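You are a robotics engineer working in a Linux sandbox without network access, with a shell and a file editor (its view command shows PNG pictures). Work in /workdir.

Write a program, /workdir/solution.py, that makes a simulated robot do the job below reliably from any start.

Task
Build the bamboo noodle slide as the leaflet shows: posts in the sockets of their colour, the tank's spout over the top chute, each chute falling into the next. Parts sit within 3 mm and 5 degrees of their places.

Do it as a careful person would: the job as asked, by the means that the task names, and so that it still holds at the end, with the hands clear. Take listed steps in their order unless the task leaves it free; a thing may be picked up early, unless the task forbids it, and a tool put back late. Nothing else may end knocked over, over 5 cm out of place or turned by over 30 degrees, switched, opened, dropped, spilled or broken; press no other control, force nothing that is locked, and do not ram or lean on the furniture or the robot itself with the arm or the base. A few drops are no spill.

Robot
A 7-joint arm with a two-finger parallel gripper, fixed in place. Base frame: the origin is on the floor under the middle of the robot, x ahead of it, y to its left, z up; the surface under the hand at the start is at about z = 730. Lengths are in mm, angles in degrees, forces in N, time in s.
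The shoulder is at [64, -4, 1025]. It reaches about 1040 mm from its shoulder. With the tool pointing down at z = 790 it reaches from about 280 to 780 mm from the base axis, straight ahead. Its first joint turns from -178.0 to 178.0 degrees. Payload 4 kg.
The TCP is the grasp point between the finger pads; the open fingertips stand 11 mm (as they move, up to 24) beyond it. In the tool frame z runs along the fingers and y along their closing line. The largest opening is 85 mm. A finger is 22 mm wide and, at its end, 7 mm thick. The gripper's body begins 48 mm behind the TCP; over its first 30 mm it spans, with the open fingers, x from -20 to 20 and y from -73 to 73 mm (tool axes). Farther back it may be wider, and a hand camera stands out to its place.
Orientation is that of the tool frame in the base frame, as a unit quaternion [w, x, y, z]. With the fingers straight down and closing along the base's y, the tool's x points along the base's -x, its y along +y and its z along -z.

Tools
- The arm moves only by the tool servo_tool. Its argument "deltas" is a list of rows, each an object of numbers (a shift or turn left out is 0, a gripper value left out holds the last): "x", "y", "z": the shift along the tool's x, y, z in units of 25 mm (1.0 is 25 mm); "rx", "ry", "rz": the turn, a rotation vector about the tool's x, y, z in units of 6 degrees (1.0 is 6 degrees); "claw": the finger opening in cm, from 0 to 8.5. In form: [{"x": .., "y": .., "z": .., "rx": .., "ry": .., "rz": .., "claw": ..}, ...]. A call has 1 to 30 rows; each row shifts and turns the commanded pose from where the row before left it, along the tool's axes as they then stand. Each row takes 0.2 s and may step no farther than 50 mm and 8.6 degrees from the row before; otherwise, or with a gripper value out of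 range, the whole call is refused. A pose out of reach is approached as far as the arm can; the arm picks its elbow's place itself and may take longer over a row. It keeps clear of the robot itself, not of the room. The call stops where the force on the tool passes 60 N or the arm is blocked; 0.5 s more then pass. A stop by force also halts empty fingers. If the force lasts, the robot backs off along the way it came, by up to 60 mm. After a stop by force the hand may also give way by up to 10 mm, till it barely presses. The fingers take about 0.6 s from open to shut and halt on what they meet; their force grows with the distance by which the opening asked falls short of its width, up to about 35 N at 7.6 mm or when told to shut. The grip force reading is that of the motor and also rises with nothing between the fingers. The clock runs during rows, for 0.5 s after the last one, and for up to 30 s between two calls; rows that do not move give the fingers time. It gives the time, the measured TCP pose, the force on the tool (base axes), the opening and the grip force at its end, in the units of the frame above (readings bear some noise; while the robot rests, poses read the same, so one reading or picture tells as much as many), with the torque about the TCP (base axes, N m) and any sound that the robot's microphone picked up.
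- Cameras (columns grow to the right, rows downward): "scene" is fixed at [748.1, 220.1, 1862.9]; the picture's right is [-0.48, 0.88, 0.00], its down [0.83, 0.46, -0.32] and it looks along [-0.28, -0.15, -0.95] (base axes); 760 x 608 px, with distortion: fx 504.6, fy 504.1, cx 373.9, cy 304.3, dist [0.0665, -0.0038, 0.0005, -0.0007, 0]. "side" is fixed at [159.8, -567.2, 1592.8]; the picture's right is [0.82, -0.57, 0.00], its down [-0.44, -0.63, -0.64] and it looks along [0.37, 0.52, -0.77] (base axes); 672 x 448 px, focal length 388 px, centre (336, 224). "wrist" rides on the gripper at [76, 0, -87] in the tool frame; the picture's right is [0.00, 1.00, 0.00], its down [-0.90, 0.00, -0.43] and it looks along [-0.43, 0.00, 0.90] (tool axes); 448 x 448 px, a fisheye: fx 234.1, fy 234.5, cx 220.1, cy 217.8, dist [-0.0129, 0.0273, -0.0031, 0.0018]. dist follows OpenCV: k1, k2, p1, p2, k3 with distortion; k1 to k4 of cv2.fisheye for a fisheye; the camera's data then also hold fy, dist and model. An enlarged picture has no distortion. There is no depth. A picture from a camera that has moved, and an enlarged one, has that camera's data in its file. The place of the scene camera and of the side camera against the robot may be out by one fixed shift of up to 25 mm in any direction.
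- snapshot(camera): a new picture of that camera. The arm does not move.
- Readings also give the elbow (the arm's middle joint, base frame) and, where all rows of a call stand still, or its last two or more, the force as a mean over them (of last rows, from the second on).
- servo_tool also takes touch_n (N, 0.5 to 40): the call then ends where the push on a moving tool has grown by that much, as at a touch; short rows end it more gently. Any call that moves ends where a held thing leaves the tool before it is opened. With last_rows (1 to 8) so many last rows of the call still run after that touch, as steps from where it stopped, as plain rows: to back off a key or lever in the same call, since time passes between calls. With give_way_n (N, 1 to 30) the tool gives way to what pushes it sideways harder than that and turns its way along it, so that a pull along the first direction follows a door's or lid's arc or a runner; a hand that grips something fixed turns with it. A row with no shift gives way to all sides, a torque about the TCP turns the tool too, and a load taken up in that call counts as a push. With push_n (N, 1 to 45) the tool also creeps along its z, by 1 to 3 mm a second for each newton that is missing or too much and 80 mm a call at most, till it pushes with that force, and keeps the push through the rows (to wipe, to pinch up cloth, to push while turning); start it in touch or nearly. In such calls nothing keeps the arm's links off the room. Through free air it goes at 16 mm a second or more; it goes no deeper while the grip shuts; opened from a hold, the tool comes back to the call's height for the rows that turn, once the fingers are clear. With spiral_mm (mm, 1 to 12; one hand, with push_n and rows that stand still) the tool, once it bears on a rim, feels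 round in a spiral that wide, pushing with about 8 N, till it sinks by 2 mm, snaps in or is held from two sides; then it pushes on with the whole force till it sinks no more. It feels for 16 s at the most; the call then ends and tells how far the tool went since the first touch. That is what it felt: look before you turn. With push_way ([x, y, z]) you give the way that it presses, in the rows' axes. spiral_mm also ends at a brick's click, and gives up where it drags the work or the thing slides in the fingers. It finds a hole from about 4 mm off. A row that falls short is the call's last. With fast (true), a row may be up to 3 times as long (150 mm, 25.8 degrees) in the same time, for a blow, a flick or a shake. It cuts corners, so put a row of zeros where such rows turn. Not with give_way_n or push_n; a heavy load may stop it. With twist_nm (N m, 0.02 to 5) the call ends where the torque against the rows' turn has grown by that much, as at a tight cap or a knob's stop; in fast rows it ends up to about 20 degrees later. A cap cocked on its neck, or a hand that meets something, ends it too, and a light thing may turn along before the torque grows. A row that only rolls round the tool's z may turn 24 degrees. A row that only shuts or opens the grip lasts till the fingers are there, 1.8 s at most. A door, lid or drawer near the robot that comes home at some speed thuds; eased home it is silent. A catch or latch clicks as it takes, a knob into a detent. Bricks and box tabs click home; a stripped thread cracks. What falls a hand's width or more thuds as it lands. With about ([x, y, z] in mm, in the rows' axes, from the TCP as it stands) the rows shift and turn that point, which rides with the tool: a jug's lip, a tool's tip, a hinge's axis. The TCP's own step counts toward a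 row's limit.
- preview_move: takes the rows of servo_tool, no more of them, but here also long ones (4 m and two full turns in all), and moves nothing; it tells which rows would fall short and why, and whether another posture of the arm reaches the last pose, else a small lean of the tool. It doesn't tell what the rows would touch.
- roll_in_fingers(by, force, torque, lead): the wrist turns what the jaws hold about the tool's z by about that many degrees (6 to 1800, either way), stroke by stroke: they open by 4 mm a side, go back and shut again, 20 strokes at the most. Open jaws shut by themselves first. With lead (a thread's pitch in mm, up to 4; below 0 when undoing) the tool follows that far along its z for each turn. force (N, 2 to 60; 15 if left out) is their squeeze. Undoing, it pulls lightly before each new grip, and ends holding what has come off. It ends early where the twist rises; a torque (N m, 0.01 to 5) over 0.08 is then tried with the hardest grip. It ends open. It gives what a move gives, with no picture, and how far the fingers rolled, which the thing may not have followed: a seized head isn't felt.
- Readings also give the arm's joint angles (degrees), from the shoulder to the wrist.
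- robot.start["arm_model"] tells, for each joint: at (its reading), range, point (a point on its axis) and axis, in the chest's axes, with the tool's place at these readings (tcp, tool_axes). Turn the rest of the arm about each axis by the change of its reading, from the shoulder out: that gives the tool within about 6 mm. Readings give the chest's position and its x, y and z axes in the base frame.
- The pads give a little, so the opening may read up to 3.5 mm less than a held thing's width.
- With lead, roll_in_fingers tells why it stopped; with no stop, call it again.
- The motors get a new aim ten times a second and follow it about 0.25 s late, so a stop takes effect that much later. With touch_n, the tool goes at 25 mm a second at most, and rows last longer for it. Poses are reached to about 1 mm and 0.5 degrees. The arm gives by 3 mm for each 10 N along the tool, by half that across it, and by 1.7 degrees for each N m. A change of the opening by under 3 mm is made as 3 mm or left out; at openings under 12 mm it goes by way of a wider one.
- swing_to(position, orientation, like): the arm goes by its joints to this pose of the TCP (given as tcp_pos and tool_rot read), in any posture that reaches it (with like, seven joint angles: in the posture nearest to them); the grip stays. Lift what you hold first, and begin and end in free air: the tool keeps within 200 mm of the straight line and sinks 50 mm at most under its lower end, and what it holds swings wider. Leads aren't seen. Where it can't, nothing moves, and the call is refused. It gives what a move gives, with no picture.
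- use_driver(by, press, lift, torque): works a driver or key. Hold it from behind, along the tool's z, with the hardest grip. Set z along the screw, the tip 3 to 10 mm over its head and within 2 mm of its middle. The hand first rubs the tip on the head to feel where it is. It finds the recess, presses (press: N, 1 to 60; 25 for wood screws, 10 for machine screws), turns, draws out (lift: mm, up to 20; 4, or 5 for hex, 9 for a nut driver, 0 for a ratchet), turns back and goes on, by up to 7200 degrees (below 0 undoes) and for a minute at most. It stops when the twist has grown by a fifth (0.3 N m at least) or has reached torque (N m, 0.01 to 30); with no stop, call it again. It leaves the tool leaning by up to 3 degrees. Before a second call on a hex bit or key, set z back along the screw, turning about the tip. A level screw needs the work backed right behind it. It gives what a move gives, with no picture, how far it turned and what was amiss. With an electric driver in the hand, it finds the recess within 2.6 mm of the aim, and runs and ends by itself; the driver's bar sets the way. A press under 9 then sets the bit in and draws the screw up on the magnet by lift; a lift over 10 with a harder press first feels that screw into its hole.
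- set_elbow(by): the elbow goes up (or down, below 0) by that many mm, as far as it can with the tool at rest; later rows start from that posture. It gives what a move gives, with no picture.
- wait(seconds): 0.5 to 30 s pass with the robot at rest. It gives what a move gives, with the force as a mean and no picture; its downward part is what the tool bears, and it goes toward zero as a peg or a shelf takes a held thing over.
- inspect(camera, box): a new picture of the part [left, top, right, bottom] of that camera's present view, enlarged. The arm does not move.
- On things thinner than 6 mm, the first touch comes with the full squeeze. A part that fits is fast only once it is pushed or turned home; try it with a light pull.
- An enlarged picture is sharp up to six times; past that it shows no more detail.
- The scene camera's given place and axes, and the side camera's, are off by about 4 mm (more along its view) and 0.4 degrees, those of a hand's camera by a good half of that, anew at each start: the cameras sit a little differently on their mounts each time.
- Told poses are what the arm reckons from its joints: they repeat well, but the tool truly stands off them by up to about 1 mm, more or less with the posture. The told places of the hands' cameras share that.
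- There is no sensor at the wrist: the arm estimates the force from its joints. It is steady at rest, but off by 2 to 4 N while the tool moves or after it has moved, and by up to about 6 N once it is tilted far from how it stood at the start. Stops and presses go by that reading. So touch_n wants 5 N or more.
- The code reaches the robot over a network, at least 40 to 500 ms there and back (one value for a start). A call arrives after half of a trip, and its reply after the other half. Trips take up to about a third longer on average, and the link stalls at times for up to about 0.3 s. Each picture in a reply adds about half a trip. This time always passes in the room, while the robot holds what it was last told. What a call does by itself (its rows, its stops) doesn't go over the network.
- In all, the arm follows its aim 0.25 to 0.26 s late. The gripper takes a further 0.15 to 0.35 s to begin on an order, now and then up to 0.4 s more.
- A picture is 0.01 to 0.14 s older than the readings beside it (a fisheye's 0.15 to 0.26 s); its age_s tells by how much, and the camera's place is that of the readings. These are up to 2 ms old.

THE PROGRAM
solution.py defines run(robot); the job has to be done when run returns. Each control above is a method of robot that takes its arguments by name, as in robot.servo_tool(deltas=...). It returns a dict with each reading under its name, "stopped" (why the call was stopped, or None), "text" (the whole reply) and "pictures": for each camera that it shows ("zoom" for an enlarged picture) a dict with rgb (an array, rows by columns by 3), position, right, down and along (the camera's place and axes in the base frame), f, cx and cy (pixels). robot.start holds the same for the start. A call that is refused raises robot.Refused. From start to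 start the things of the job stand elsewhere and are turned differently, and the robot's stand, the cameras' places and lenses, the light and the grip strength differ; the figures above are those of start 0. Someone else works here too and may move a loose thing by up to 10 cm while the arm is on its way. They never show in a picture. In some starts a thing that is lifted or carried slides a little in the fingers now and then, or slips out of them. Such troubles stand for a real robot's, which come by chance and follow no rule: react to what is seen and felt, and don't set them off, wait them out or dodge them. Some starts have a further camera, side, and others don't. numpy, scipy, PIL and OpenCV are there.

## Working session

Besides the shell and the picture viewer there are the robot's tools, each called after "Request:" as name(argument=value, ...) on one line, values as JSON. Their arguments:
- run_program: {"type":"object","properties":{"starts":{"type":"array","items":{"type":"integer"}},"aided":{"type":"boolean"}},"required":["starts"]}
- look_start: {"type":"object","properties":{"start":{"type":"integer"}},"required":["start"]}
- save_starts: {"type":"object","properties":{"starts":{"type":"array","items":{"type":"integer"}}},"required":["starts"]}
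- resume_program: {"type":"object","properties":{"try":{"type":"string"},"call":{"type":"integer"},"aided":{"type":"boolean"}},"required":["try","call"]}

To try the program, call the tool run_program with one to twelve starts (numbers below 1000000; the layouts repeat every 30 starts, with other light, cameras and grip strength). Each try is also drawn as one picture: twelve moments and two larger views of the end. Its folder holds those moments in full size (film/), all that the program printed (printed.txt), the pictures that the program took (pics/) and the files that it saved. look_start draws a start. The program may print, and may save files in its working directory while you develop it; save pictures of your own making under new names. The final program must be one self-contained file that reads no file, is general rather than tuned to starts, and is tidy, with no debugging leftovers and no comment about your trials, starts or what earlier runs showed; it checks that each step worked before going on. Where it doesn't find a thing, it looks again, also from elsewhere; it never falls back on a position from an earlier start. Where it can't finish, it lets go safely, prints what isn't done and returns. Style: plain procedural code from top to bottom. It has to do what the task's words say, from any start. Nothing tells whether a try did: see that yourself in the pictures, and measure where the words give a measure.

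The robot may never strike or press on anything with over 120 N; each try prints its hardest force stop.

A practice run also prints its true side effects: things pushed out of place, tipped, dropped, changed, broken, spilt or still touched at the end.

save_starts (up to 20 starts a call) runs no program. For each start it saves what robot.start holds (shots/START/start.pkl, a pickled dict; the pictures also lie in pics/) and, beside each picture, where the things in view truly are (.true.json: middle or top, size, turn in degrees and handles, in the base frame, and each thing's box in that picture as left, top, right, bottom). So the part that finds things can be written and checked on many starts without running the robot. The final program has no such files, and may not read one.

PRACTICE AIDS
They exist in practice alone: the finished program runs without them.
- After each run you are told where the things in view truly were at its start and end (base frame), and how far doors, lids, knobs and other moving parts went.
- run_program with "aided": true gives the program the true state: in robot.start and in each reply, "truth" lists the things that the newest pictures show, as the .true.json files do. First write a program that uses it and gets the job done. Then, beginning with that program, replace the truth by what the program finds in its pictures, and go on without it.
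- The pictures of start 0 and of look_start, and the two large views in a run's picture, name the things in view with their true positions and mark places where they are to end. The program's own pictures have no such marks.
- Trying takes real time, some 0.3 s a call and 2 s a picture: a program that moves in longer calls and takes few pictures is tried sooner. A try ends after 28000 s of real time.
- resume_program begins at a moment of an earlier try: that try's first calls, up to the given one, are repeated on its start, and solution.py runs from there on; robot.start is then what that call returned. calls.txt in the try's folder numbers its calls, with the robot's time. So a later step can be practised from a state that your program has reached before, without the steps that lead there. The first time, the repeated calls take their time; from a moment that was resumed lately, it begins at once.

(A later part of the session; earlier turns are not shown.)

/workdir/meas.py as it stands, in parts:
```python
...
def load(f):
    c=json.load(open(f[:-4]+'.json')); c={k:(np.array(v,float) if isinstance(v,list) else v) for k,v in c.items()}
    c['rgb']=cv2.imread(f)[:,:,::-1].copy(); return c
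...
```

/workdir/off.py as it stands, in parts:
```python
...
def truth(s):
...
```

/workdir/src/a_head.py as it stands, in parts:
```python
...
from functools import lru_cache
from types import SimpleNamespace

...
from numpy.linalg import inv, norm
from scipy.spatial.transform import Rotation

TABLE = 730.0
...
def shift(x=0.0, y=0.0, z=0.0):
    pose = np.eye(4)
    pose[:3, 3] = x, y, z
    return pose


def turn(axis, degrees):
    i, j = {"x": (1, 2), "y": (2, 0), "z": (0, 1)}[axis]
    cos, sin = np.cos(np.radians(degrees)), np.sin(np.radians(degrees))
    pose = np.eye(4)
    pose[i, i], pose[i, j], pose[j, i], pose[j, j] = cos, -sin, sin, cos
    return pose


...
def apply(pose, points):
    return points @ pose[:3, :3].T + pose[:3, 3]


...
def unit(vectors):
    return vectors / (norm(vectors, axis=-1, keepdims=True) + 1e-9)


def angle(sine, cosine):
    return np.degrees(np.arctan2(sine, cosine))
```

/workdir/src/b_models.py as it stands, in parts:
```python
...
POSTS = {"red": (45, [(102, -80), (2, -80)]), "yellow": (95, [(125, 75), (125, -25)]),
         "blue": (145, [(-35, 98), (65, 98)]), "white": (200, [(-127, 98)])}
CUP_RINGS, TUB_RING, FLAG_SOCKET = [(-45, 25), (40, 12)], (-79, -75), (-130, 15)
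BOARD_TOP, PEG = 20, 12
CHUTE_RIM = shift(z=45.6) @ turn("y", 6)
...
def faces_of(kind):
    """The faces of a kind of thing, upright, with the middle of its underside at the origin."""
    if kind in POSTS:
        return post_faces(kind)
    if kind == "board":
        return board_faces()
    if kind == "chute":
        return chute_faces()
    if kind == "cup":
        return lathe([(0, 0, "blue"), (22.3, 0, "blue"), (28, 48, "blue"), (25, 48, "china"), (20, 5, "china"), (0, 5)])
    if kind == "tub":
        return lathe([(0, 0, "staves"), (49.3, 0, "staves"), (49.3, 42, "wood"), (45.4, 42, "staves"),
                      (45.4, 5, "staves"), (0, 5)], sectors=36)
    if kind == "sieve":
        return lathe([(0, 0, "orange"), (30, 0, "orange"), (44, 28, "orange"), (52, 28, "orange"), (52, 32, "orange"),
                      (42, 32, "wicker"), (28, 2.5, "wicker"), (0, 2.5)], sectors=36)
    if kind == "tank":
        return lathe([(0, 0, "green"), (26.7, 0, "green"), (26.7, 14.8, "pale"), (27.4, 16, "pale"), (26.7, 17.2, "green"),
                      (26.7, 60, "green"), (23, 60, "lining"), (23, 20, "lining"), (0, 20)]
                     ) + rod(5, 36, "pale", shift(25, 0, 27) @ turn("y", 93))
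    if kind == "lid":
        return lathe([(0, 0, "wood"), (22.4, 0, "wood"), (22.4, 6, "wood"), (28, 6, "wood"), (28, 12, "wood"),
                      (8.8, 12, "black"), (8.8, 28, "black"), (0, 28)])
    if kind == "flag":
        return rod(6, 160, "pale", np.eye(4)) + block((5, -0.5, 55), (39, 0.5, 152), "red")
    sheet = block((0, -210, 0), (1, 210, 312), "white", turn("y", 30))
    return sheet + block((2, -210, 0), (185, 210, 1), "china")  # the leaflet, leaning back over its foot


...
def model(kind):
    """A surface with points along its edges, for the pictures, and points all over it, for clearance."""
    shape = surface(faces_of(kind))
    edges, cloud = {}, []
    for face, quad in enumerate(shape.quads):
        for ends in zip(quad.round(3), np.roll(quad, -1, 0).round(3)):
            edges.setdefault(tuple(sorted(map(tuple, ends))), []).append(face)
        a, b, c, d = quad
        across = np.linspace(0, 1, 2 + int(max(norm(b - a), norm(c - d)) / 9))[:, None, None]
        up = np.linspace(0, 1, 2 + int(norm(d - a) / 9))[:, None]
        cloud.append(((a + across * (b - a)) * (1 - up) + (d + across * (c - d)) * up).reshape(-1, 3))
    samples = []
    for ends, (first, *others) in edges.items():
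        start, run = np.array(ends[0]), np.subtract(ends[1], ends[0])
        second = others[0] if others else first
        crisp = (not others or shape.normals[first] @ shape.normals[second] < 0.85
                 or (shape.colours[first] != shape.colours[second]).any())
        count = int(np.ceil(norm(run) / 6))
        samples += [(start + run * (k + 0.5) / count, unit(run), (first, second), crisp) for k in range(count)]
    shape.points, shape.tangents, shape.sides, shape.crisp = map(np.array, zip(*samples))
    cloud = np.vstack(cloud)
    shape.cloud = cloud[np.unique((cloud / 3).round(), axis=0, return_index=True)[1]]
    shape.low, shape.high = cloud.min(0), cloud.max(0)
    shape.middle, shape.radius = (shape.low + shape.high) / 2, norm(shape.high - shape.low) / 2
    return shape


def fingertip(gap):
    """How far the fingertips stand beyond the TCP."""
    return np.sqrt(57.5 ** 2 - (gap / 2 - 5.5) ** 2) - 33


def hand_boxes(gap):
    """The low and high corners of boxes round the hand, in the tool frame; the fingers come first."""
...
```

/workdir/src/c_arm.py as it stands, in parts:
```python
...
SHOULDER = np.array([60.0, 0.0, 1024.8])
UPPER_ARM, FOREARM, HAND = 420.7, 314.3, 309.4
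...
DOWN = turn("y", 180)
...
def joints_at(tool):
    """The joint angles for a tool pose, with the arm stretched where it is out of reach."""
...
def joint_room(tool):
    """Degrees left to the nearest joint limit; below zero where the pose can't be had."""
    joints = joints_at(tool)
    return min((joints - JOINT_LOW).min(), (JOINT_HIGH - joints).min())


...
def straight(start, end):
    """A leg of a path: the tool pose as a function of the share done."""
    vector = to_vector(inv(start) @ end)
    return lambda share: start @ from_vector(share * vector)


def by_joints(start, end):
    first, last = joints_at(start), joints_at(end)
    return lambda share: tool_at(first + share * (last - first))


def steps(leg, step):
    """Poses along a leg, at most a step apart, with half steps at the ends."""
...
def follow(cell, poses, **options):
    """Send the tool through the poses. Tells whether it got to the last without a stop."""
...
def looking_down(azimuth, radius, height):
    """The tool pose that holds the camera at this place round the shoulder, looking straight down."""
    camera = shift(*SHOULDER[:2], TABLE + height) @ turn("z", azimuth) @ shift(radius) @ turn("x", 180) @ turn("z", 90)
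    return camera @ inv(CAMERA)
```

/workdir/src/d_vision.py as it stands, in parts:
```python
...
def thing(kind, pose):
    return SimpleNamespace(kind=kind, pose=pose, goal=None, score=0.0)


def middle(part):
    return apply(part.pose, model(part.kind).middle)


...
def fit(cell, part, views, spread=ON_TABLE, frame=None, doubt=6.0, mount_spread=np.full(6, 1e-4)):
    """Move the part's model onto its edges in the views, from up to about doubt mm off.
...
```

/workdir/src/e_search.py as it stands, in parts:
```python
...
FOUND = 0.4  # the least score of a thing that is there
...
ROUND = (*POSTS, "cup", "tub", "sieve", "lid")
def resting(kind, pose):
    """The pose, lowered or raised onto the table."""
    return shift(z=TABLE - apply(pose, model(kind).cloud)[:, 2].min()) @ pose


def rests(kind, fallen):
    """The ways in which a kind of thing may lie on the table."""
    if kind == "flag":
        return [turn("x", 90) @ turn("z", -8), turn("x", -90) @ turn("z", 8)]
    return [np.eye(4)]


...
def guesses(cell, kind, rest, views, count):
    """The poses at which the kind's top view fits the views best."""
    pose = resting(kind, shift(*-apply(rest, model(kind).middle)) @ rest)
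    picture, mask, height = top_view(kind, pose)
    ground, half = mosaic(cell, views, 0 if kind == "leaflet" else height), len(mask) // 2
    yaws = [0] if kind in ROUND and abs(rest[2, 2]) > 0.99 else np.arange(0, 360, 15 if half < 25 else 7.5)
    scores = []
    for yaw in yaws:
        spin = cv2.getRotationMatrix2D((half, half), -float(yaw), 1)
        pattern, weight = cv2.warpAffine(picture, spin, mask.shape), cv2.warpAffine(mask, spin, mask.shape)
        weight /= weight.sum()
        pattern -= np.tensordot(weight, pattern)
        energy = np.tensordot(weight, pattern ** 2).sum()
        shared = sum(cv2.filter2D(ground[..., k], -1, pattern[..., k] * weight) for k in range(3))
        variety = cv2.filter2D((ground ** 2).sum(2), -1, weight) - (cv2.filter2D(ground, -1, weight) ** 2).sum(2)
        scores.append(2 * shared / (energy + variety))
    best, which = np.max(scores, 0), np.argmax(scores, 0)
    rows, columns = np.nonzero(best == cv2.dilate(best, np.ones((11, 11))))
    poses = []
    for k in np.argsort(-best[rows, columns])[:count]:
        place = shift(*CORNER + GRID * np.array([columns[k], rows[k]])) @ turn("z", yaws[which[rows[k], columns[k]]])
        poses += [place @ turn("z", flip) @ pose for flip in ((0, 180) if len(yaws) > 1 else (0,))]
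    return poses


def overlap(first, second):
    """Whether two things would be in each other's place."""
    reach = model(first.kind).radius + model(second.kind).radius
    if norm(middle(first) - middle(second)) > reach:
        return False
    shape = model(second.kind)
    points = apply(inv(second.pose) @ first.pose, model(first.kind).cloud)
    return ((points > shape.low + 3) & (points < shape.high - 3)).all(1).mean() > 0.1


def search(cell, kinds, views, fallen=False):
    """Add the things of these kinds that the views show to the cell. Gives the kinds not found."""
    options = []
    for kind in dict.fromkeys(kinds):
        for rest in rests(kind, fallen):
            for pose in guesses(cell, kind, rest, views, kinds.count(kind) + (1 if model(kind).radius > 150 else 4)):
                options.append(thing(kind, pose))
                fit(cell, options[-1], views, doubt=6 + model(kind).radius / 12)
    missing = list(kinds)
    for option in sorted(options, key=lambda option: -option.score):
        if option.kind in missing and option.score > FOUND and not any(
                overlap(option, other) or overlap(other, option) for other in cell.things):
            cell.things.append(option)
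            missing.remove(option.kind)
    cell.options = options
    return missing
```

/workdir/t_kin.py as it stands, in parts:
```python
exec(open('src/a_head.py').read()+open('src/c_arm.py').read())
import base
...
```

```bash
cd /workdir && python3 - <<'EOF'
s=open('src/b_models.py').read()
s=s.replace('turn("y", 30))','turn("y", 28.5))')
open('src/b_models.py','w').write(s)
s=open('src/e_search.py').read()
s=s.replace('''    yaws = [0] if kind in ROUND and abs(rest[2, 2]) > 0.99 else np.arange(0, 360, 15 if half < 25 else 7.5)
''','''    yaws, flips = np.arange(0, 360, 15 if half < 25 else 7.5), (0, 180)
    if kind == "leaflet":
        yaws, flips = np.arange(-45, 46, 7.5), (0,)  # it faces the robot
    elif kind in ROUND and abs(rest[2, 2]) > 0.99:
        yaws = flips = (0,)
''').replace("for flip in ((0, 180) if len(yaws) > 1 else (0,))]","for flip in flips]")
s=s[:s.index('def search(')]+'''def search(cell, kinds, views, fallen=False):
    """Add the things of these kinds that the views show to the cell. Gives the kinds not found."""
    options = [thing(kind, pose) for kind in dict.fromkeys(kinds) for rest in rests(kind, fallen)
               for pose in guesses(cell, kind, rest, views, kinds.count(kind) + (1 if kind == "board" else 4))]
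    missing = list(kinds)
    for least in (0.6, 0.5, FOUND):  # the plain ones first, since they may hide some of the others
        for option in options:
            fit(cell, option, views, doubt=6 + model(option.kind).radius / 12)
        options.sort(key=lambda option: -option.score * option.edges / (option.edges + model(option.kind).radius))
        for option in options:
            if option.kind in missing and option.score > least and not crowded(cell, option):
                cell.things.append(option)
                missing.remove(option.kind)
        options = [option for option in options if option.kind in missing and option.score > 0.2 and not crowded(cell, option)]
    return missing


'''
s=s.replace('''def overlap(first, second):
    """Whether two things would be in each other's place."""
    reach = model(first.kind).radius + model(second.kind).radius
    if norm(middle(first) - middle(second)) > reach:
        return False
    shape = model(second.kind)
    points = apply(inv(second.pose) @ first.pose, model(first.kind).cloud)
    return ((points > shape.low + 3) & (points < shape.high - 3)).all(1).mean() > 0.1
''','''def crowded(cell, part):
    """Whether much of the part would lie on the surface of a thing that is known already."""
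    points = apply(part.pose, model(part.kind).cloud[::5])
    points = points[points[:, 2] > points[:, 2].min() + 8]
    return any((model(other.kind).tree.query(apply(inv(other.pose), points), distance_upper_bound=6)[0] < 6).mean() > 0.15
               for other in cell.things)
''')
open('src/e_search.py','w').write(s)
s=open('src/b_models.py').read()
s=s.replace("    shape.low, shape.high =","    shape.tree = cKDTree(shape.cloud)\n    shape.low, shape.high =")
open('src/b_models.py','w').write(s)
s=open('src/a_head.py').read()
s=s.replace("from scipy.spatial.transform","from scipy.spatial import cKDTree\nfrom scipy.spatial.transform")
open('src/a_head.py','w').write(s)
s=open('src/d_vision.py').read()
s=s.replace("goal=None, score=0.0)","step=None, score=0.0, edges=0)")
open('src/d_vision.py','w').write(s)
EOF
cat > src/f_plan.py <<'EOF'
# ---------------------------------------------------------------- planning grasps and paths

APPROACH = 60  # the hand comes to a grasp, and leaves it, this far along its fingers
SPARE = 13  # the fingers open this much wider than the thing
LIFT = 35
# How deep each kind goes into, or over, what takes it.
DEPTH = {"cup": 5, "tub": 5, "sieve": 28, "chute": PEG, "tank": PEG, "lid": 6, "flag": 24, **dict.fromkeys(POSTS, 17.5)}


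@lru_cache(None)
def grasps(kind):
    """The ways to hold a kind of thing, best first: a cost, the tool's pose on the thing and the width."""
    options = []

    def add(point, width, spins=(0,), rolls=(0,), pitches=(0, 12, -12, 24, -24, 36, -36, 48, -48), cost=0.0, back=0):
        for spin in spins:
            for roll in rolls:
                for pitch in pitches:
                    pose = shift(*point) @ turn("z", spin) @ turn("x", roll) @ turn("y", pitch) @ DOWN @ shift(z=-back)
                    options.append(SimpleNamespace(cost=cost + abs(pitch + 3) / 8 + abs(roll) / 3, pose=pose, width=width))

    if kind in POSTS:
        add((0, 0, max(POSTS[kind][0] - 12, 44)), 30)
    elif kind == "cup":
        add((0, 0, 36), 54)
    elif kind == "tub":
        add((0, 47.5, 42), 5, (0, 180), pitches=(0, 12, -12, 24, -24))
    elif kind == "sieve":
        add((0, 46, 27), 11, (0, 180), pitches=(0,), back=fingertip(11) - 1)
    elif kind == "chute":
        for x in (0, -25, 25):
            add(apply(CHUTE_RIM, np.array([x, 0, 0])), 46, (0, 180), (0, 10, -10, 20, -20, 30, -30), cost=abs(x) / 12, back=-3)
    elif kind == "tank":
        add((0, 0, 46), 54, [spin + side for spin in (0, 15, -15, 30, -30, 45, -45) for side in (0, 180)])
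    elif kind == "lid":
        add((0, 0, 17), 17.5, pitches=(0,), back=fingertip(17.5) - 2.5)
        add((0, 0, 5), 56, cost=3, back=fingertip(56) - 3, pitches=(0,))
    elif kind == "flag":
        for spin, pitches in (90, (45, 50, 55, -45, -50, -55)), (-90, (45, 50, 55, -45, -50, -55)):
            add((0, 0, 38), 12, (spin,), pitches=pitches, back=fingertip(12) - 7)
        add((0, 0, 150), 12, (0, 180))
    return sorted(options, key=lambda option: option.cost)


def obstacles(cell, without=None):
    return np.vstack([apply(part.pose, model(part.kind).cloud) for part in cell.things if part is not without])


def box_distance(points, pose, boxes):
    """How near the points and the table come to boxes that ride on the pose; 40 mm at the most."""
    local = apply(inv(pose), points)
    local = local[((local > boxes[:, 0].min(0) - 40) & (local < boxes[:, 1].max(0) + 40)).all(1), None]
    outside = np.maximum(boxes[:, 0] - local, local - boxes[:, 1])
    distances = norm(outside.clip(0), axis=2) + outside.max(2).clip(None, 0)
    return min(distances.min(initial=40), pose[2, 3] + (boxes * pose[2, :3]).min(1).sum(1).min() - TABLE + 4)


def clearance(points, tool, gap, sweep=0):
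    """How near the points come to the hand, swept back along its fingers, and to the forearm."""
    boxes = hand_boxes(gap)
    boxes[:, 0, 2] -= sweep
    j1, j2 = joints_at(tool)[:2]
    elbow = (shift(*SHOULDER) @ turn("z", j1) @ turn("y", j2) @ shift(z=UPPER_ARM))[:3, 3]
    wrist = tool[:3, 3] - HAND * tool[:3, 2]
    high = points[points[:, 2] > min(wrist[2], elbow[2]) - 100] - wrist
    off_forearm = high - (high @ unit(elbow - wrist)).clip(0, FOREARM)[:, None] * unit(elbow - wrist)
    return min(box_distance(points, tool, boxes), norm(off_forearm, axis=1).min(initial=100) - 55)


def best_stand(points, part_pose, grasp, yaws, rise):
    """The best tool pose for a grasp on a thing that may be taken as turned by any of the yaws, with its cost."""
    options = []
    for yaw in yaws:
        tool = part_pose @ turn("z", yaw) @ grasp.pose
        room = min(joint_room(pose) for pose in (tool, shift(z=rise) @ tool, tool @ shift(z=-APPROACH)))
        if room > 0:
            options.append((max(0, 12 - room) / 3 + abs(joints_at(tool)[5]) / 150, yaw, tool))
    best = np.inf, None
    for cost, _, tool in sorted(options, key=lambda option: option[:2]):
        if cost < best[0]:
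            gap = grasp.width + SPARE
            clear = min(clearance(points, tool, gap, APPROACH), clearance(points, shift(z=rise) @ tool, grasp.width))
            if clear > 1.5 and cost + max(0, 30 / clear - 2) < best[0]:
                best = cost + max(0, 30 / clear - 2), tool
    return best


def plan(cell, part, goal, any_yaw=False):
    """The best grasp that serves both to take the part and to set it at the goal, or None."""
    points, circle = obstacles(cell, part), np.arange(0, 360, 15)
    yaws = circle if part.kind in ROUND else (0,)
    best = SimpleNamespace(cost=np.inf)
    for grasp in grasps(part.kind):
        if grasp.cost >= best.cost:
            break
        take_cost, take = best_stand(points, part.pose, grasp, yaws, LIFT)
        if grasp.cost + take_cost < best.cost:
            put_cost, put = best_stand(points, goal, grasp, circle if any_yaw else yaws, DEPTH[part.kind] + LIFT)
            if grasp.cost + take_cost + put_cost < best.cost:
                best = SimpleNamespace(cost=grasp.cost + take_cost + put_cost, part=part, grasp=grasp, take=take, put=put)
    return best if best.cost < np.inf else None


def leg_clearance(cell, points, leg):
    """The least clearance of the hand and its load along a leg; below zero where the arm can't follow."""
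    least = 40
    for tool in [leg(0)] + steps(leg, 25):
        least = min(least, clearance(points, tool, cell.gap) if joint_room(tool) > -3 else -50)
        if cell.held:
            shape = model(cell.held.kind)
            least = min(least, box_distance(points, tool @ cell.grip, np.array([[shape.low, shape.high]])))
        if least < -5:
            break
    return least


def raised(tool, height):
    """The pose at another height, drawn toward the shoulder as far as reach demands."""
    inward = unit(np.r_[SHOULDER[:2] - (tool[:2, 3] - HAND * tool[:2, 2]), 0])
    poses = [shift(*inward * pull) @ shift(z=height - tool[2, 3]) @ tool for pull in range(0, 200, 10)]
    return next((pose for pose in poses if joint_room(pose) > 0), poses[0])


def way_up(cell, points, tool, height):
    """Poses from the tool's pose up to a height, with a step aside first where that is clearer."""
    wanted, best = min(12, leg_clearance(cell, points, straight(tool, tool)) - 1), (-np.inf, None)
    for x, y in [(0, 0)] + [(30 * np.cos(a), 30 * np.sin(a)) for a in np.radians(np.arange(0, 360, 45))]:
        poses = [tool, shift(x, y) @ tool, raised(shift(x, y) @ tool, height)]
        clear = min(leg_clearance(cell, points, straight(a, b)) for a, b in zip(poses, poses[1:]))
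        best = max(best, (clear, poses), key=lambda option: option[0])
        if clear >= wanted:
            break
    return best


def route(cell, goal):
    """The lowest clear way to a pose: the poses up, and the poses down after a swing across."""
    points, best = obstacles(cell, cell.held), (0, None, None)
    for height in np.arange(max(cell.aim[2, 3], goal[2, 3]), 1290, 35):
        across = leg_clearance(cell, points, by_joints(raised(cell.aim, height), raised(goal, height)))
        if across > best[0]:
            (clear_up, up), (clear_down, down) = (way_up(cell, points, pose, height) for pose in (cell.aim, goal))
            if min(clear_up, clear_down) > 0:
                best = across, up, down[::-1]
        if best[0] >= 25:
            break
    if best[0] == 0:
        raise RuntimeError("there is no clear way for the arm")
    return best[1:]


EOF
cat > t_plan.py <<'EOF'
from off import *
STEPS=[('cup',shift(*CUP_RINGS[0],20)),('cup',shift(*CUP_RINGS[1],20)),('tub',shift(*TUB_RING,20)),('sieve',shift(*TUB_RING,34))]
def posts(c): return [(c,shift(*xy,20)) for xy in POSTS[c][1]]
def chute(c):
    a,b=np.array(POSTS[c][1]); return [('chute',shift(*(a+b)/2,20+POSTS[c][0])@turn('z',angle(*(b-a)[::-1])))]
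STEPS+=posts('red')+chute('red')+posts('yellow')+chute('yellow')+posts('white')+posts('blue')+chute('blue')+[('tank',shift(-127,98,220)),('lid',shift(-127,98,274)),('flag',shift(-130,15,20)@turn('z',-90))]
for s in map(int,sys.argv[1:]):
    T=truth(s); b=T[0]; assert b.kind=='board'
    ymin=apply(b.pose,model('board').cloud)[:,1].min()
    T.append(thing('flag',resting('flag',shift(680,ymin-170)@turn('z',180)@rests('flag',False)[0])))
    T.append(thing('leaflet',shift(800,ymin-50,730)))
    cell=SimpleNamespace(things=T,held=None,gap=50,aim=looking_down(0,430,520)); out=[]; t=time.time()
    for k,G in STEPS:
        c=[p for p in T if p.kind==k and p.step is None]
        if not c: continue
        P=[q for q in (plan(cell,p,b.pose@G) for p in c) if q]
        if not P: out.append(f'{k}:NONE'); c[0].pose=b.pose@G; c[0].step=1; continue
        q=min(P,key=lambda q:q.cost); note=''
        pts=obstacles(cell,q.part); g=q.grasp.width+SPARE
        cl=clearance(pts,q.take,g,60),clearance(pts,q.put,g,60)
        try:
            cell.gap=g; route(cell,q.take@shift(z=-60)); cell.aim=shift(z=LIFT)@q.take; cell.held=q.part; cell.grip=inv(q.grasp.pose); cell.gap=q.grasp.width
            u,d=route(cell,shift(z=DEPTH[k]+LIFT)@q.put); h=u[-1][2,3]
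        except RuntimeError: note='NOWAY'; h=0
        cell.held=None; cell.aim=q.put@shift(z=-60)
        q.part.pose=q.put@inv(q.grasp.pose); q.part.step=1
        tilt=np.degrees(np.arccos(-q.put[2,2]))
        if q.cost>3 or note: out.append(f'{k}:c{q.cost:.0f},t{tilt:.0f},cl{cl[0]:.0f}/{cl[1]:.0f},h{h:.0f}{note}')
    print(s,round(time.time()-t),' '.join(out),flush=True)
EOF
(python3 t_plan.py 0 1 2 3 4 5 6 7 8 9 > /tmp/a.txt 2>&1 &  python3 t_plan.py 10 11 12 13 14 15 16 17 18 19 > /tmp/b.txt 2>&1; wait); cat /tmp/a.txt /tmp/b.txt
```

```text
0 11 red:c7,t0,cl19/4,h882 red:c9,t12,cl24/3,h882 blue:c4,t24,cl40/13,h1076 chute:c8,t20,cl16/32,h1020 flag:NONE
1 10 red:c5,t0,cl15/4,h882 red:c6,t0,cl16/4,h916 blue:c4,t24,cl40/40,h1110 blue:c4,t24,cl40/17,h1146 chute:c5,t12,cl28/28,h1092 flag:NONE
2 13 red:c6,t0,cl23/4,h882 red:c6,t0,cl11/4,h952 chute:c4,t12,cl23/26,h967 chute:c4,t24,cl25/38,h1125 flag:NONE
3 19 red:c5,t0,cl26/4,h1022 red:c9,t12,cl24/3,h952 chute:c4,t24,cl25/38,h885 yellow:c4,t24,cl40/40,h920 yellow:NONE chute:c13,t0,cl3/25,h932 flag:NONE
4 8 red:c5,t0,cl14/4,h986 red:c8,t12,cl24/3,h882 yellow:c4,t24,cl40/12,h956 chute:c4,t24,cl25/38,h1055 lid:NONE flag:NONE
5 11 red:c5,t0,cl22/4,h882 red:c6,t0,cl13/4,h952 chute:c4,t0,cl8/40,h885 yellow:c7,t24,cl40/12,h956 chute:c5,t0,cl7/25,h967 chute:c9,t36,cl24/39,h1055 lid:NONE flag:NONE
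6 7 red:c6,t0,cl21/4,h916 red:c10,t12,cl24/3,h882 chute:c4,t12,cl26/39,h1055 flag:NONE
7 9 red:c8,t12,cl20/4,h846 red:c23,t0,cl2/4,h986 flag:NONE
8 14 red:c7,t0,cl26/4,h846 red:c11,t12,cl7/3,h986 chute:c6,t16,cl19/35,h955 yellow:c3,t24,cl17/12,h1060 chute:c11,t10,cl5/20,h932 lid:c10,t0,cl9/8,h1067 flag:NONE
9 11 red:c9,t12,cl12/4,h986 red:c10,t12,cl8/3,h952 chute:c3,t0,cl8/40,h955 yellow:c6,t12,cl5/18,h956 chute:c6,t16,cl19/35,h970 blue:c4,t24,cl40/17,h1146 chute:c4,t24,cl25/38,h1055 lid:NONE flag:NONE
10 15 red:c6,t0,cl22/4,h846 red:c7,t0,cl13/4,h952 chute:c4,t12,cl14/28,h937 flag:NONE
11 11 cup:c4,t24,cl20/14,h861 red:c5,t0,cl22/4,h846 red:c9,t0,cl6/4,h952 chute:c4,t24,cl25/38,h985 lid:c3,t0,cl19/9,h1084 flag:NONE
12 10 red:c5,t0,cl26/4,h882 red:c7,t0,cl17/4,h882 chute:c3,t0,cl9/40,h1025 chute:c6,t36,cl25/39,h1090 flag:NONE
13 12 red:c5,t0,cl26/4,h846 red:c9,t12,cl24/3,h882 chute:c3,t0,cl7/40,h885 chute:c4,t12,cl8/39,h935 chute:c8,t26,cl19/11,h1055 flag:NONE
14 13 red:c5,t0,cl26/4,h882 red:c8,t12,cl17/3,h882 chute:c11,t0,cl3/27,h972 white:c3,t24,cl40/40,h1096 flag:NONE
15 13 red:c5,t0,cl16/4,h882 red:c6,t0,cl13/4,h952 chute:c11,t37,cl19/34,h1090 lid:c10,t0,cl9/8,h1067 flag:NONE
16 12 red:c6,t0,cl13/4,h986 red:c8,t12,cl24/3,h882 chute:c4,t24,cl25/38,h1055 lid:c4,t0,cl19/9,h1084 flag:NONE
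17 13 red:c5,t0,cl23/4,h846 red:c7,t0,cl9/4,h882 chute:c4,t0,cl11/25,h932 chute:c4,t24,cl25/38,h1055 flag:NONE
18 10 red:c5,t0,cl26/4,h882 red:c6,t0,cl20/4,h882 yellow:c4,t12,cl9/18,h1026 white:c3,t24,cl40/40,h990 chute:c4,t24,cl25/38,h1055 lid:c4,t0,cl19/9,h1084 flag:NONE
19 11 red:c5,t0,cl26/4,h916 red:c9,t12,cl10/3,h952 yellow:c3,t12,cl40/18,h956 chute:c8,t36,cl25/39,h1055 lid:NONE flag:NONE
```

```bash
cd /workdir && python3 - <<'EOF'
s=open('src/f_plan.py').read()
a=s.index('@lru_cache(None)\ndef grasps'); b=s.index('def obstacles')
s=s[:a]+'''@lru_cache(None)
def grasps(kind):
    """The ways to hold a kind of thing, best first: a cost, the tool's pose on the thing and the width."""
    options = []

    def add(point, width, spins=(0,), rolls=(0,), pitches=(0, 12, -12, 24, -24, 36, -36, 48, -48), cost=0.0, on_tool=(0, 0, 0)):
        for spin, roll, pitch in product(spins, rolls, pitches):
            pose = shift(*point) @ turn("z", spin) @ turn("x", roll) @ turn("y", pitch) @ DOWN @ inv(shift(*on_tool))
            options.append(SimpleNamespace(cost=cost + abs(pitch + 3) / 8 + abs(roll) / 3, pose=pose, width=width))

    if kind in POSTS:
        add((0, 0, max(POSTS[kind][0] - 12, 44)), 30)
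    elif kind == "cup":
        add((0, 0, 36), 54)
    elif kind == "tub":
        add((0, 47.5, 42), 5, (0, 180), pitches=(0, 12, -12, 24, -24))
    elif kind == "sieve":  # only by the flange: a deeper pinch tips it
        add((0, 46, 26), 11, (0, 180), pitches=(0,), on_tool=(0, 0, fingertip(11)))
    elif kind == "chute":
        for x in (0, -25, 25):
            add(apply(CHUTE_RIM, np.array([x, 0, 0])), 46, (0, 180), (0, 10, -10, 20, -20, 30, -30),
                cost=abs(x) / 12, on_tool=(0, 0, -3))
    elif kind == "tank":
        add((0, 0, 46), 54, [spin + side for spin in (0, 15, -15, 30, -30, 45, -45) for side in (0, 180)])
    elif kind == "lid":
        for pitch in (0, 12, -12, 24, -24, 36, -36):
            add((0, 0, 14.5 + abs(pitch) / 4), 17.5, pitches=(pitch,), on_tool=(0, 0, fingertip(17.5) - abs(pitch) / 12))
    elif kind == "flag":  # by a corner of the pads, between the socket and the cloth; or, once it stands, by the top
        for side in (1, -1):
            add((0, 4.5 * side, 45), 12, (90 * side,), pitches=(-30, -35, -40, -45, -50, -90), cost=-3, on_tool=(-11, 0, fingertip(12)))
        add((0, 0, 150), 12, (90, -90), pitches=(0, 12, -12, 24, -24))
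    return sorted(options, key=lambda option: option.cost)


'''+s[b:]
open('src/f_plan.py','w').write(s)
s=open('src/a_head.py').read()
s=s.replace("from types","from itertools import product\nfrom types")
open('src/a_head.py','w').write(s)
EOF
cat > t_flag.py <<'EOF'
from off import *
exec(open('t_plan.py').read().split('for s in')[0])
for g in grasps('flag'): print(g.cost,g.pose[:3,3],g.pose[:3,2],g.pose[:3,0])
for run in sorted(glob.glob('runs/012*')):
    mount,F=pickle.load(open(run+'/found.pkl','rb'))
    T=[thing(k,P) for k,P in F if k in('board','flag')]; b,f=T
    T+=[thing(k,b.pose@G) for k,G in STEPS[:-1]]
    cell=SimpleNamespace(things=T); pts=obstacles(cell,f); G=b.pose@STEPS[-1][1]
    print(run)
    for g in grasps('flag'):
        a,c=f.pose@g.pose,G@g.pose
        if a[2,2]<-0.3: print(np.round([np.degrees(np.arccos(-c[2,2])),joint_room(a),clearance(pts,a,25,60),clearance(pts[pts[:,2]>735],shift(z=5)@a,25,60),joint_room(c),clearance(pts,c,25,60),clearance(pts,shift(z=59)@c,12)],1),joints_at(a).round(),joints_at(c).round())
EOF
python3 t_flag.py
```

```text
0.375 [ -0.   -17.28  60.72] [ 0.    0.5  -0.87] [-0.   -0.87 -0.5 ]
0.375 [-0.   17.28 60.72] [ 0.   -0.5  -0.87] [-0.    0.87 -0.5 ]
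0.375 [  0.   0. 150.] [ 0.  0. -1.] [-0. -1. -0.]
0.375 [  0.   0. 150.] [ 0. -0. -1.] [-0.  1. -0.]
1.0 [ -0.   -18.56  58.76] [ 0.    0.57 -0.82] [-0.   -0.82 -0.57]
1.0 [-0.   18.56 58.76] [ 0.   -0.57 -0.82] [-0.    0.82 -0.57]
1.125 [  0.   0. 150.] [ 0.    0.21 -0.98] [-0.   -0.98 -0.21]
1.125 [  0.   0. 150.] [ 0.   -0.21 -0.98] [-0.    0.98 -0.21]
1.625 [ -0.   -19.67  56.7 ] [ 0.    0.64 -0.77] [-0.   -0.77 -0.64]
1.625 [-0.   19.67 56.7 ] [ 0.   -0.64 -0.77] [-0.    0.77 -0.64]
1.875 [  0.   0. 150.] [-0.   -0.21 -0.98] [-0.   -0.98  0.21]
1.875 [  0.   0. 150.] [-0.    0.21 -0.98] [-0.    0.98  0.21]
2.25 [ -0.   -20.6   54.54] [ 0.    0.71 -0.71] [-0.   -0.71 -0.71]
2.25 [-0.   20.6  54.54] [ 0.   -0.71 -0.71] [-0.    0.71 -0.71]
2.625 [  0.   0. 150.] [ 0.    0.41 -0.91] [-0.   -0.91 -0.41]
2.625 [  0.   0. 150.] [ 0.   -0.41 -0.91] [-0.    0.91 -0.41]
2.875 [ -0.   -21.34  52.32] [ 0.    0.77 -0.64] [-0.   -0.64 -0.77]
2.875 [-0.   21.34 52.32] [ 0.   -0.77 -0.64] [-0.    0.64 -0.77]
3.375 [  0.   0. 150.] [-0.   -0.41 -0.91] [-0.   -0.91  0.41]
3.375 [  0.   0. 150.] [-0.    0.41 -0.91] [-0.    0.91  0.41]
7.875 [ -0. -20.  34.] [0. 1. 0.] [ 0.  0. -1.]
7.875 [-0. 20. 34.] [ 0. -1.  0.] [ 0. -0. -1.]
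runs/012_start0
[ 30.   10.  -51.5 -50.1  23.1  -5.4  -4.4] [   8.   67.   88.   84.   60. -160.] [  2.  37. 118. -56.  37. -45.]
[ 35.   13.  -41.3 -39.2  22.5  -3.7  -3.8] [   6.   64.   90.   82.   55. -157.] [ -2.  39. 118. -61.  41. -36.]
[ 40.   17.1 -29.2 -26.6  22.4  -0.9  -3.2] [   4.   61.   91.   80.   49. -153.] [ -5.  42. 119. -66.  45. -29.]
[ 45.   22.3 -12.6  -8.5  22.6  -7.8  -2.1] [   2.   59.   91.   76.   44. -148.] [ -8.  45. 118. -69.  49. -23.]
[ 24.    6.9 -54.5 -54.7  29.4  -7.   -6.6] [  19.   73.   83.   76.   70. -163.] [  8.  24. 112. -34.  45. -76.]
[ 50.   27.6   0.2   0.9  23.2 -14.4   0.6] [  -1.   57.   91.   72.   40. -141.] [-11.  48. 118. -70.  54. -17.]
[ 24.   37.  -54.5 -54.7  29.4  -7.   -6.6] [19. 73. 83. 76. 70. 17.] [  8.  24. 112. -34.  45. 104.]
[ 90.   33.2   3.1   8.1  23.4 -44.  -17. ] [-22.  56.  72.  -6.  45. -52.] [-21.  80. 101. -71.  90.   1.]
runs/012_start13
[30.  31.2  0.3  3.7 30.2 -5.4 -4.4] [  -1.   79.   51.   63.   76. -137.] [ -2.  39. 111. -48.  42. -48.]
[35.  34.6  2.9  7.9 30.3 -3.7 -3.8] [  -2.   75.   54.   60.   71. -135.] [ -5.  41. 111. -53.  46. -41.]
[40.  36.9  3.   8.  30.5 -0.9 -3.2] [  -4.   72.   57.   57.   66. -133.] [ -8.  44. 110. -57.  49. -34.]
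[45.  39.9  3.   8.  31.1 -7.8 -2.1] [  -6.   70.   60.   54.   62. -130.] [-11.  47. 110. -60.  53. -29.]
[ 24.   18.3 -46.5 -42.4  35.5  -7.   -6.6] [   8.   90.   32.   62.   89. -134.] [  5.  28. 105. -32.  50. -73.]
[ 50.   42.8   3.    8.   32.  -14.4   0.6] [  -8.   67.   61.   50.   58. -126.] [-13.  50. 109. -62.  58. -24.]
[ 24.   18.3 -54.1 -49.1  35.5  -7.   -6.6] [ 8. 90. 32. 62. 89. 46.] [  5.  28. 105. -32.  50. 107.]
[ 90.   40.8   3.1   8.1  20.1 -44.  -17. ] [-27.  63.  57.  -3.  53. -72.] [-22.  80.  92. -68.  93.  -7.]
runs/012_start2
[ 30.   16.2 -46.9 -44.3  25.3  -5.4  -4.4] [  10.   70.   77.   66.   70. -154.] [ 12.  40. 109. -54.  37. -57.]
[ 35.   18.1 -36.9 -34.2  28.1  -3.7  -3.8] [   9.   67.   79.   65.   65. -152.] [  9.  42. 110. -61.  40. -46.]
[ 40.   20.5 -26.8 -23.5  30.   -0.9  -3.2] [   7.   64.   82.   63.   60. -149.] [  6.  44. 111. -68.  44. -38.]
[ 45.   23.8 -17.4 -16.7  29.6  -7.8  -2.1] [   5.   61.   84.   61.   55. -146.] [  3.  46. 111. -72.  48. -30.]
[ 24.   17.3 -54.4 -52.6  33.7  -7.   -6.6] [  20.   79.   64.   61.   82. -153.] [ 18.  30. 102. -33.  46. -85.]
[ 50.   27.9  -5.4  -4.7  29.6 -14.4   0.6] [   2.   58.   85.   58.   50. -142.] [  0.  49. 111. -75.  52. -24.]
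[ 24.   30.9 -54.4 -52.6  33.7  -7.   -6.6] [20. 79. 64. 61. 82. 27.] [ 18.  30. 102. -33.  46.  95.]
[ 90.   26.2   3.1   8.1  22.6 -44.  -17. ] [-20.  52.  82.  -4.  38. -69.] [ -9.  80.  98. -81.  90.  -2.]
runs/012_start7
[ 30.   28.  -22.  -20.1  -9.4  -5.4  -4.4] [   2.   75.   61.   66.   71. -142.] [  2.  39. 111.  88.   3.  88.]
[ 35.   30.  -22.6 -22.5 -12.9  -3.7  -3.8] [   0.   72.   63.   64.   67. -140.] [  2.  40. 116. 163.  11.  12.]
[ 40.   32.7 -25.7 -25.3 -19.7  -0.9  -3.2] [  -2.   69.   66.   61.   62. -137.] [  2.  41. 120. 170.  22.   5.]
[ 45.   36.3 -36.7 -36.8 -21.8  -7.8  -2.1] [  -3.   67.   68.   57.   58. -134.] [  3.  43. 124. 172.  33.   2.]
[ 24.   25.9 -19.4 -19.5  -1.9  -7.   -6.6] [  11.   84.   47.   64.   84. -141.] [  1.  32.  97.   4.  27. 172.]
[ 50.   40.8 -53.6 -54.  -22.8 -14.4   0.6] [  -5.   64.   69.   53.   54. -129.] [  3.  47. 128. 173.  44.   1.]
[ 24.   25.9 -54.1 -49.1  15.1  -7.   -6.6] [11. 84. 47. 64. 84. 39.] [ 1. 32. 97.  4. 27. -8.]
[ 90.   38.2   3.1   8.1 -20.5 -52.9 -29.8] [-26.  61.  61.  -3.  50. -69.] [  5.  85. 124. 170. 119.  -5.]
```

```bash
cd /workdir && python3 - <<'EOF'
s=open('src/f_plan.py').read()
a=s.index('    elif kind == "flag":'); b=s.index('    return sorted(options, key=lambda option: option.cost)')
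s=s[:a]+'''    elif kind == "flag":  # by a corner of the pads, between the socket and the cloth, square to the table when it lies
        for spin in (82, -82):
            point = apply(turn("z", spin), np.array([4.5, 0, 45]))
            add(point, 12, (spin,), pitches=(-35, -40, -45, -50, -55, -60, -75, -90), cost=-4, on_tool=(-11, 0, fingertip(12)))
    elif kind == "flag tip":
        for pitch in (0, 6, -6, 12, -12):
            add((0, 0, 153 + abs(pitch) / 5), 12, range(0, 360, 15), pitches=(pitch,), on_tool=(0, 0, fingertip(12)))
'''+s[b:]
s=s.replace('''def plan(cell, part, goal, any_yaw=False):
    """The best grasp that serves both to take the part and to set it at the goal, or None."""
    points, circle = obstacles(cell, part), np.arange(0, 360, 15)
    yaws = circle if part.kind in ROUND else (0,)
    best = SimpleNamespace(cost=np.inf)
''','''def plan(cell, part, goal):
    """The best grasp that serves both to take the part and to set it at the goal; its cost is endless if there is none."""
    points, yaws = obstacles(cell, part), np.arange(0, 360, 15) if part.kind in ROUND else (0,)
    best = SimpleNamespace(cost=np.inf)
''').replace("grasp, circle if any_yaw else yaws,","grasp, yaws,").replace("    return best if best.cost < np.inf else None\n","    return best\n")
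s=s.replace('''def leg_clearance(''','''def plan_twist(cell, flag, degrees):
    """A grasp on the standing flag's tip with which it can be turned by as much of the angle as possible."""
    points = obstacles(cell, flag)
    for stroke in sorted({np.clip(degrees, -most, most) for most in (90, 70, 50, 30)}, key=abs, reverse=True):
        for grasp in grasps("flag tip"):
            poses = [flag.pose @ turn("z", share * stroke) @ grasp.pose for share in np.linspace(0, 1, 7)]
            if (min(map(joint_room, poses)) > 8 and abs(joints_at(poses[0])[5] - joints_at(poses[-1])[5]) < 150
                    and all(clearance(points, pose, grasp.width + SPARE, APPROACH) > 6 for pose in poses)):
                return grasp, stroke
    raise RuntimeError("the flag can't be turned")


def leg_clearance(''')
open('src/f_plan.py','w').write(s)
EOF
cat > t_flag.py <<'EOF'
from off import *
exec(open('t_plan.py').read().split('for s in')[0])
for bx,by,byaw in [(432,54,-92),(468,130,-90),(596,0,-88),(520,-45,-90),(525,25,176),(590,100,180),(450,0,180),(580,60,88),(450,100,90),(450,50,0),(580,50,0)]:
    b=thing('board',shift(bx,by,730)@turn('z',byaw))
    T=[b]+[thing(k,b.pose@G) for k,G in STEPS[:-1]]
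    f=thing('flag',np.eye(4)); T.append(f)
    cell=SimpleNamespace(things=T); pts=obstacles(cell,f); G=b.pose@STEPS[-1][1]
    print(bx,by,byaw)
    for g in grasps('flag'):
        if g.pose[1,3]>0 and g.pose[2,2]<-0.4:
            r=[(y,best_stand(pts,G,g,[y],59)[0]) for y in range(0,360,15)]
            print('   ',round(np.degrees(np.arccos(-g.pose[2,2]))),[(y,round(float(c),1)) for y,c in r if c<20])
    f.pose=G
    for d in (-120,120):
        t=time.time()
        try: g,s=plan_twist(cell,f,d); print('  twist',s,round(np.degrees(np.arccos(-g.pose[2,2]))),round(time.time()-t,1))
        except RuntimeError as e: print(e)
EOF
python3 t_flag.py
```

```text
432 54 -92
    35 [(165, 0.9), (180, 1.0), (195, 1.0), (210, 1.0), (225, 1.0), (240, 0.9), (255, 3.5), (345, 9.3)]
    40 [(165, 1.4), (180, 1.5), (195, 1.5), (210, 1.4), (225, 1.4), (240, 1.8), (255, 5.4), (345, 15.5)]
    45 [(150, 9.6), (165, 2.1), (180, 2.2), (195, 2.2), (210, 2.2), (225, 2.2), (240, 3.2)]
    50 [(165, 3.8), (180, 3.1), (195, 3.2), (210, 3.2), (225, 8.4), (240, 8.4)]
    55 [(165, 7.5), (180, 4.9), (195, 4.9), (210, 4.7)]
    60 [(180, 7.7), (195, 7.8), (210, 7.6)]
  twist -50 6 0.7
  twist 70 6 0.3
468 130 -90
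    35 [(165, 0.9), (180, 1.0), (195, 1.0), (210, 1.0), (225, 1.1), (240, 1.0), (255, 1.0), (270, 2.0), (345, 9.4)]
    40 [(165, 3.0), (180, 1.5), (195, 1.5), (210, 1.5), (225, 1.5), (240, 1.9), (255, 1.8), (270, 7.5), (345, 15.6)]
    45 [(180, 2.2), (195, 2.2), (210, 2.2), (225, 2.3), (240, 3.2), (255, 3.7)]
    50 [(180, 4.2), (195, 3.3), (210, 3.3), (225, 8.5), (240, 8.4), (255, 9.2)]
    55 [(180, 7.8), (195, 4.9), (210, 4.8)]
    60 [(195, 7.8), (210, 7.6)]
  twist -70 6 0.4
  twist 70 6 0.3
596 0 -88
    35 [(165, 1.0), (180, 1.1), (195, 1.1), (210, 1.1), (225, 1.1), (240, 1.1), (255, 3.8), (345, 9.4)]
    40 [(165, 1.6), (180, 1.6), (195, 1.6), (210, 1.6), (225, 1.5), (240, 1.9), (255, 2.9), (345, 15.7)]
    45 [(165, 3.5), (180, 2.3), (195, 2.3), (210, 2.2), (225, 2.3), (240, 3.2), (255, 4.9)]
    50 [(165, 6.5), (180, 3.2), (195, 3.3), (210, 3.3), (225, 8.5), (240, 8.3), (255, 11.1)]
    55 [(180, 5.0), (195, 4.9), (210, 4.8)]
    60 [(180, 7.8), (195, 7.8), (210, 7.6)]
  twist -50 12 0.8
  twist 50 6 0.7
520 -45 -90
    35 [(165, 1.0), (180, 1.0), (195, 1.0), (210, 1.0), (225, 1.0), (240, 1.3), (255, 3.6), (345, 9.4)]
    40 [(165, 1.5), (180, 1.5), (195, 1.5), (210, 1.5), (225, 1.4), (240, 3.3), (345, 15.6)]
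    45 [(150, 8.6), (165, 2.2), (180, 2.2), (195, 2.2), (210, 2.2), (225, 2.2), (240, 5.6)]
    50 [(150, 6.3), (165, 3.1), (180, 3.2), (195, 3.2), (210, 3.2), (225, 8.4), (240, 11.5)]
    55 [(165, 4.9), (180, 4.9), (195, 4.9), (210, 4.7)]
    60 [(165, 9.1), (180, 7.7), (195, 7.8), (210, 7.5)]
  twist -50 12 0.8
  twist 50 6 0.6
525 25 176
    35 [(255, 1.1), (270, 1.1), (285, 1.1)]
    40 [(255, 2.0), (270, 5.2), (285, 7.3), (345, 19.3)]
    45 [(255, 3.9)]
    50 [(255, 10.8)]
    55 []
    60 []
  twist -90 6 0.1
  twist 90 6 0.1
590 100 180
    35 [(270, 1.2), (285, 1.2)]
    40 [(270, 5.2), (285, 7.4), (345, 19.2)]
    45 []
    50 []
    55 []
    60 []
  twist -70 6 0.2
  twist 70 6 0.2
450 0 180
    35 [(225, 1.0), (240, 1.0), (255, 1.0), (270, 1.1), (285, 1.1)]
    40 [(225, 3.8), (240, 1.9), (255, 2.0), (270, 5.1), (285, 7.2)]
    45 [(240, 3.3), (255, 3.8)]
    50 [(240, 9.7), (255, 8.8)]
    55 []
    60 []
  twist -90 6 0.1
  twist 90 6 0.1
580 60 88
    35 [(165, 1.0), (180, 1.0), (195, 1.0), (210, 1.9), (345, 9.4)]
    40 [(165, 1.5), (180, 1.5), (195, 1.5), (210, 5.3), (345, 15.6)]
    45 [(150, 7.7), (165, 2.2), (180, 2.2), (195, 3.6)]
    50 [(150, 3.2), (165, 3.1), (180, 3.2), (195, 6.8)]
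    55 [(150, 4.9), (165, 4.9), (180, 5.0)]
    60 [(150, 7.8), (165, 7.6), (180, 9.1)]
  twist -90 6 0.1
  twist 90 6 0.1
450 100 90
    35 [(165, 0.9), (180, 0.9), (195, 0.9), (210, 0.9), (225, 0.8), (240, 0.8), (255, 0.7), (270, 0.8), (285, 0.8), (345, 9.3)]
    40 [(165, 1.4), (180, 1.4), (195, 1.4), (210, 1.4), (225, 1.3), (240, 1.7), (255, 1.7), (270, 4.9), (285, 7.0), (345, 15.5)]
    45 [(150, 7.6), (165, 2.1), (180, 2.1), (195, 2.1), (210, 2.1), (225, 2.2), (240, 4.7), (255, 5.8)]
    50 [(150, 3.1), (165, 3.0), (180, 3.1), (195, 3.2), (210, 3.2), (225, 10.6), (240, 12.3)]
    55 [(150, 4.8), (165, 4.8), (180, 4.9), (195, 4.8), (210, 6.3)]
    60 [(150, 7.6), (165, 7.5), (180, 7.6), (195, 7.8), (210, 11.0)]
  twist -90 6 0.1
  twist 90 6 0.1
450 50 0
    35 [(255, 4.4), (270, 1.7), (285, 0.8), (345, 9.1)]
    40 [(255, 4.9), (270, 5.1), (285, 7.0), (345, 15.4)]
    45 [(255, 6.1)]
    50 [(255, 10.5)]
    55 []
    60 []
  twist -90 6 0.1
  twist 90 6 0.1
580 50 0
    35 [(225, 3.4), (240, 0.9), (255, 1.0), (270, 1.0), (285, 0.9), (345, 9.1)]
    40 [(225, 4.3), (240, 1.8), (255, 1.9), (270, 5.0), (285, 7.1), (345, 15.9)]
    45 [(225, 5.4), (240, 3.1), (255, 3.7)]
    50 [(225, 11.9), (240, 8.3), (255, 8.7)]
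    55 []
    60 []
  twist -90 6 0.1
  twist 90 6 0.1
```

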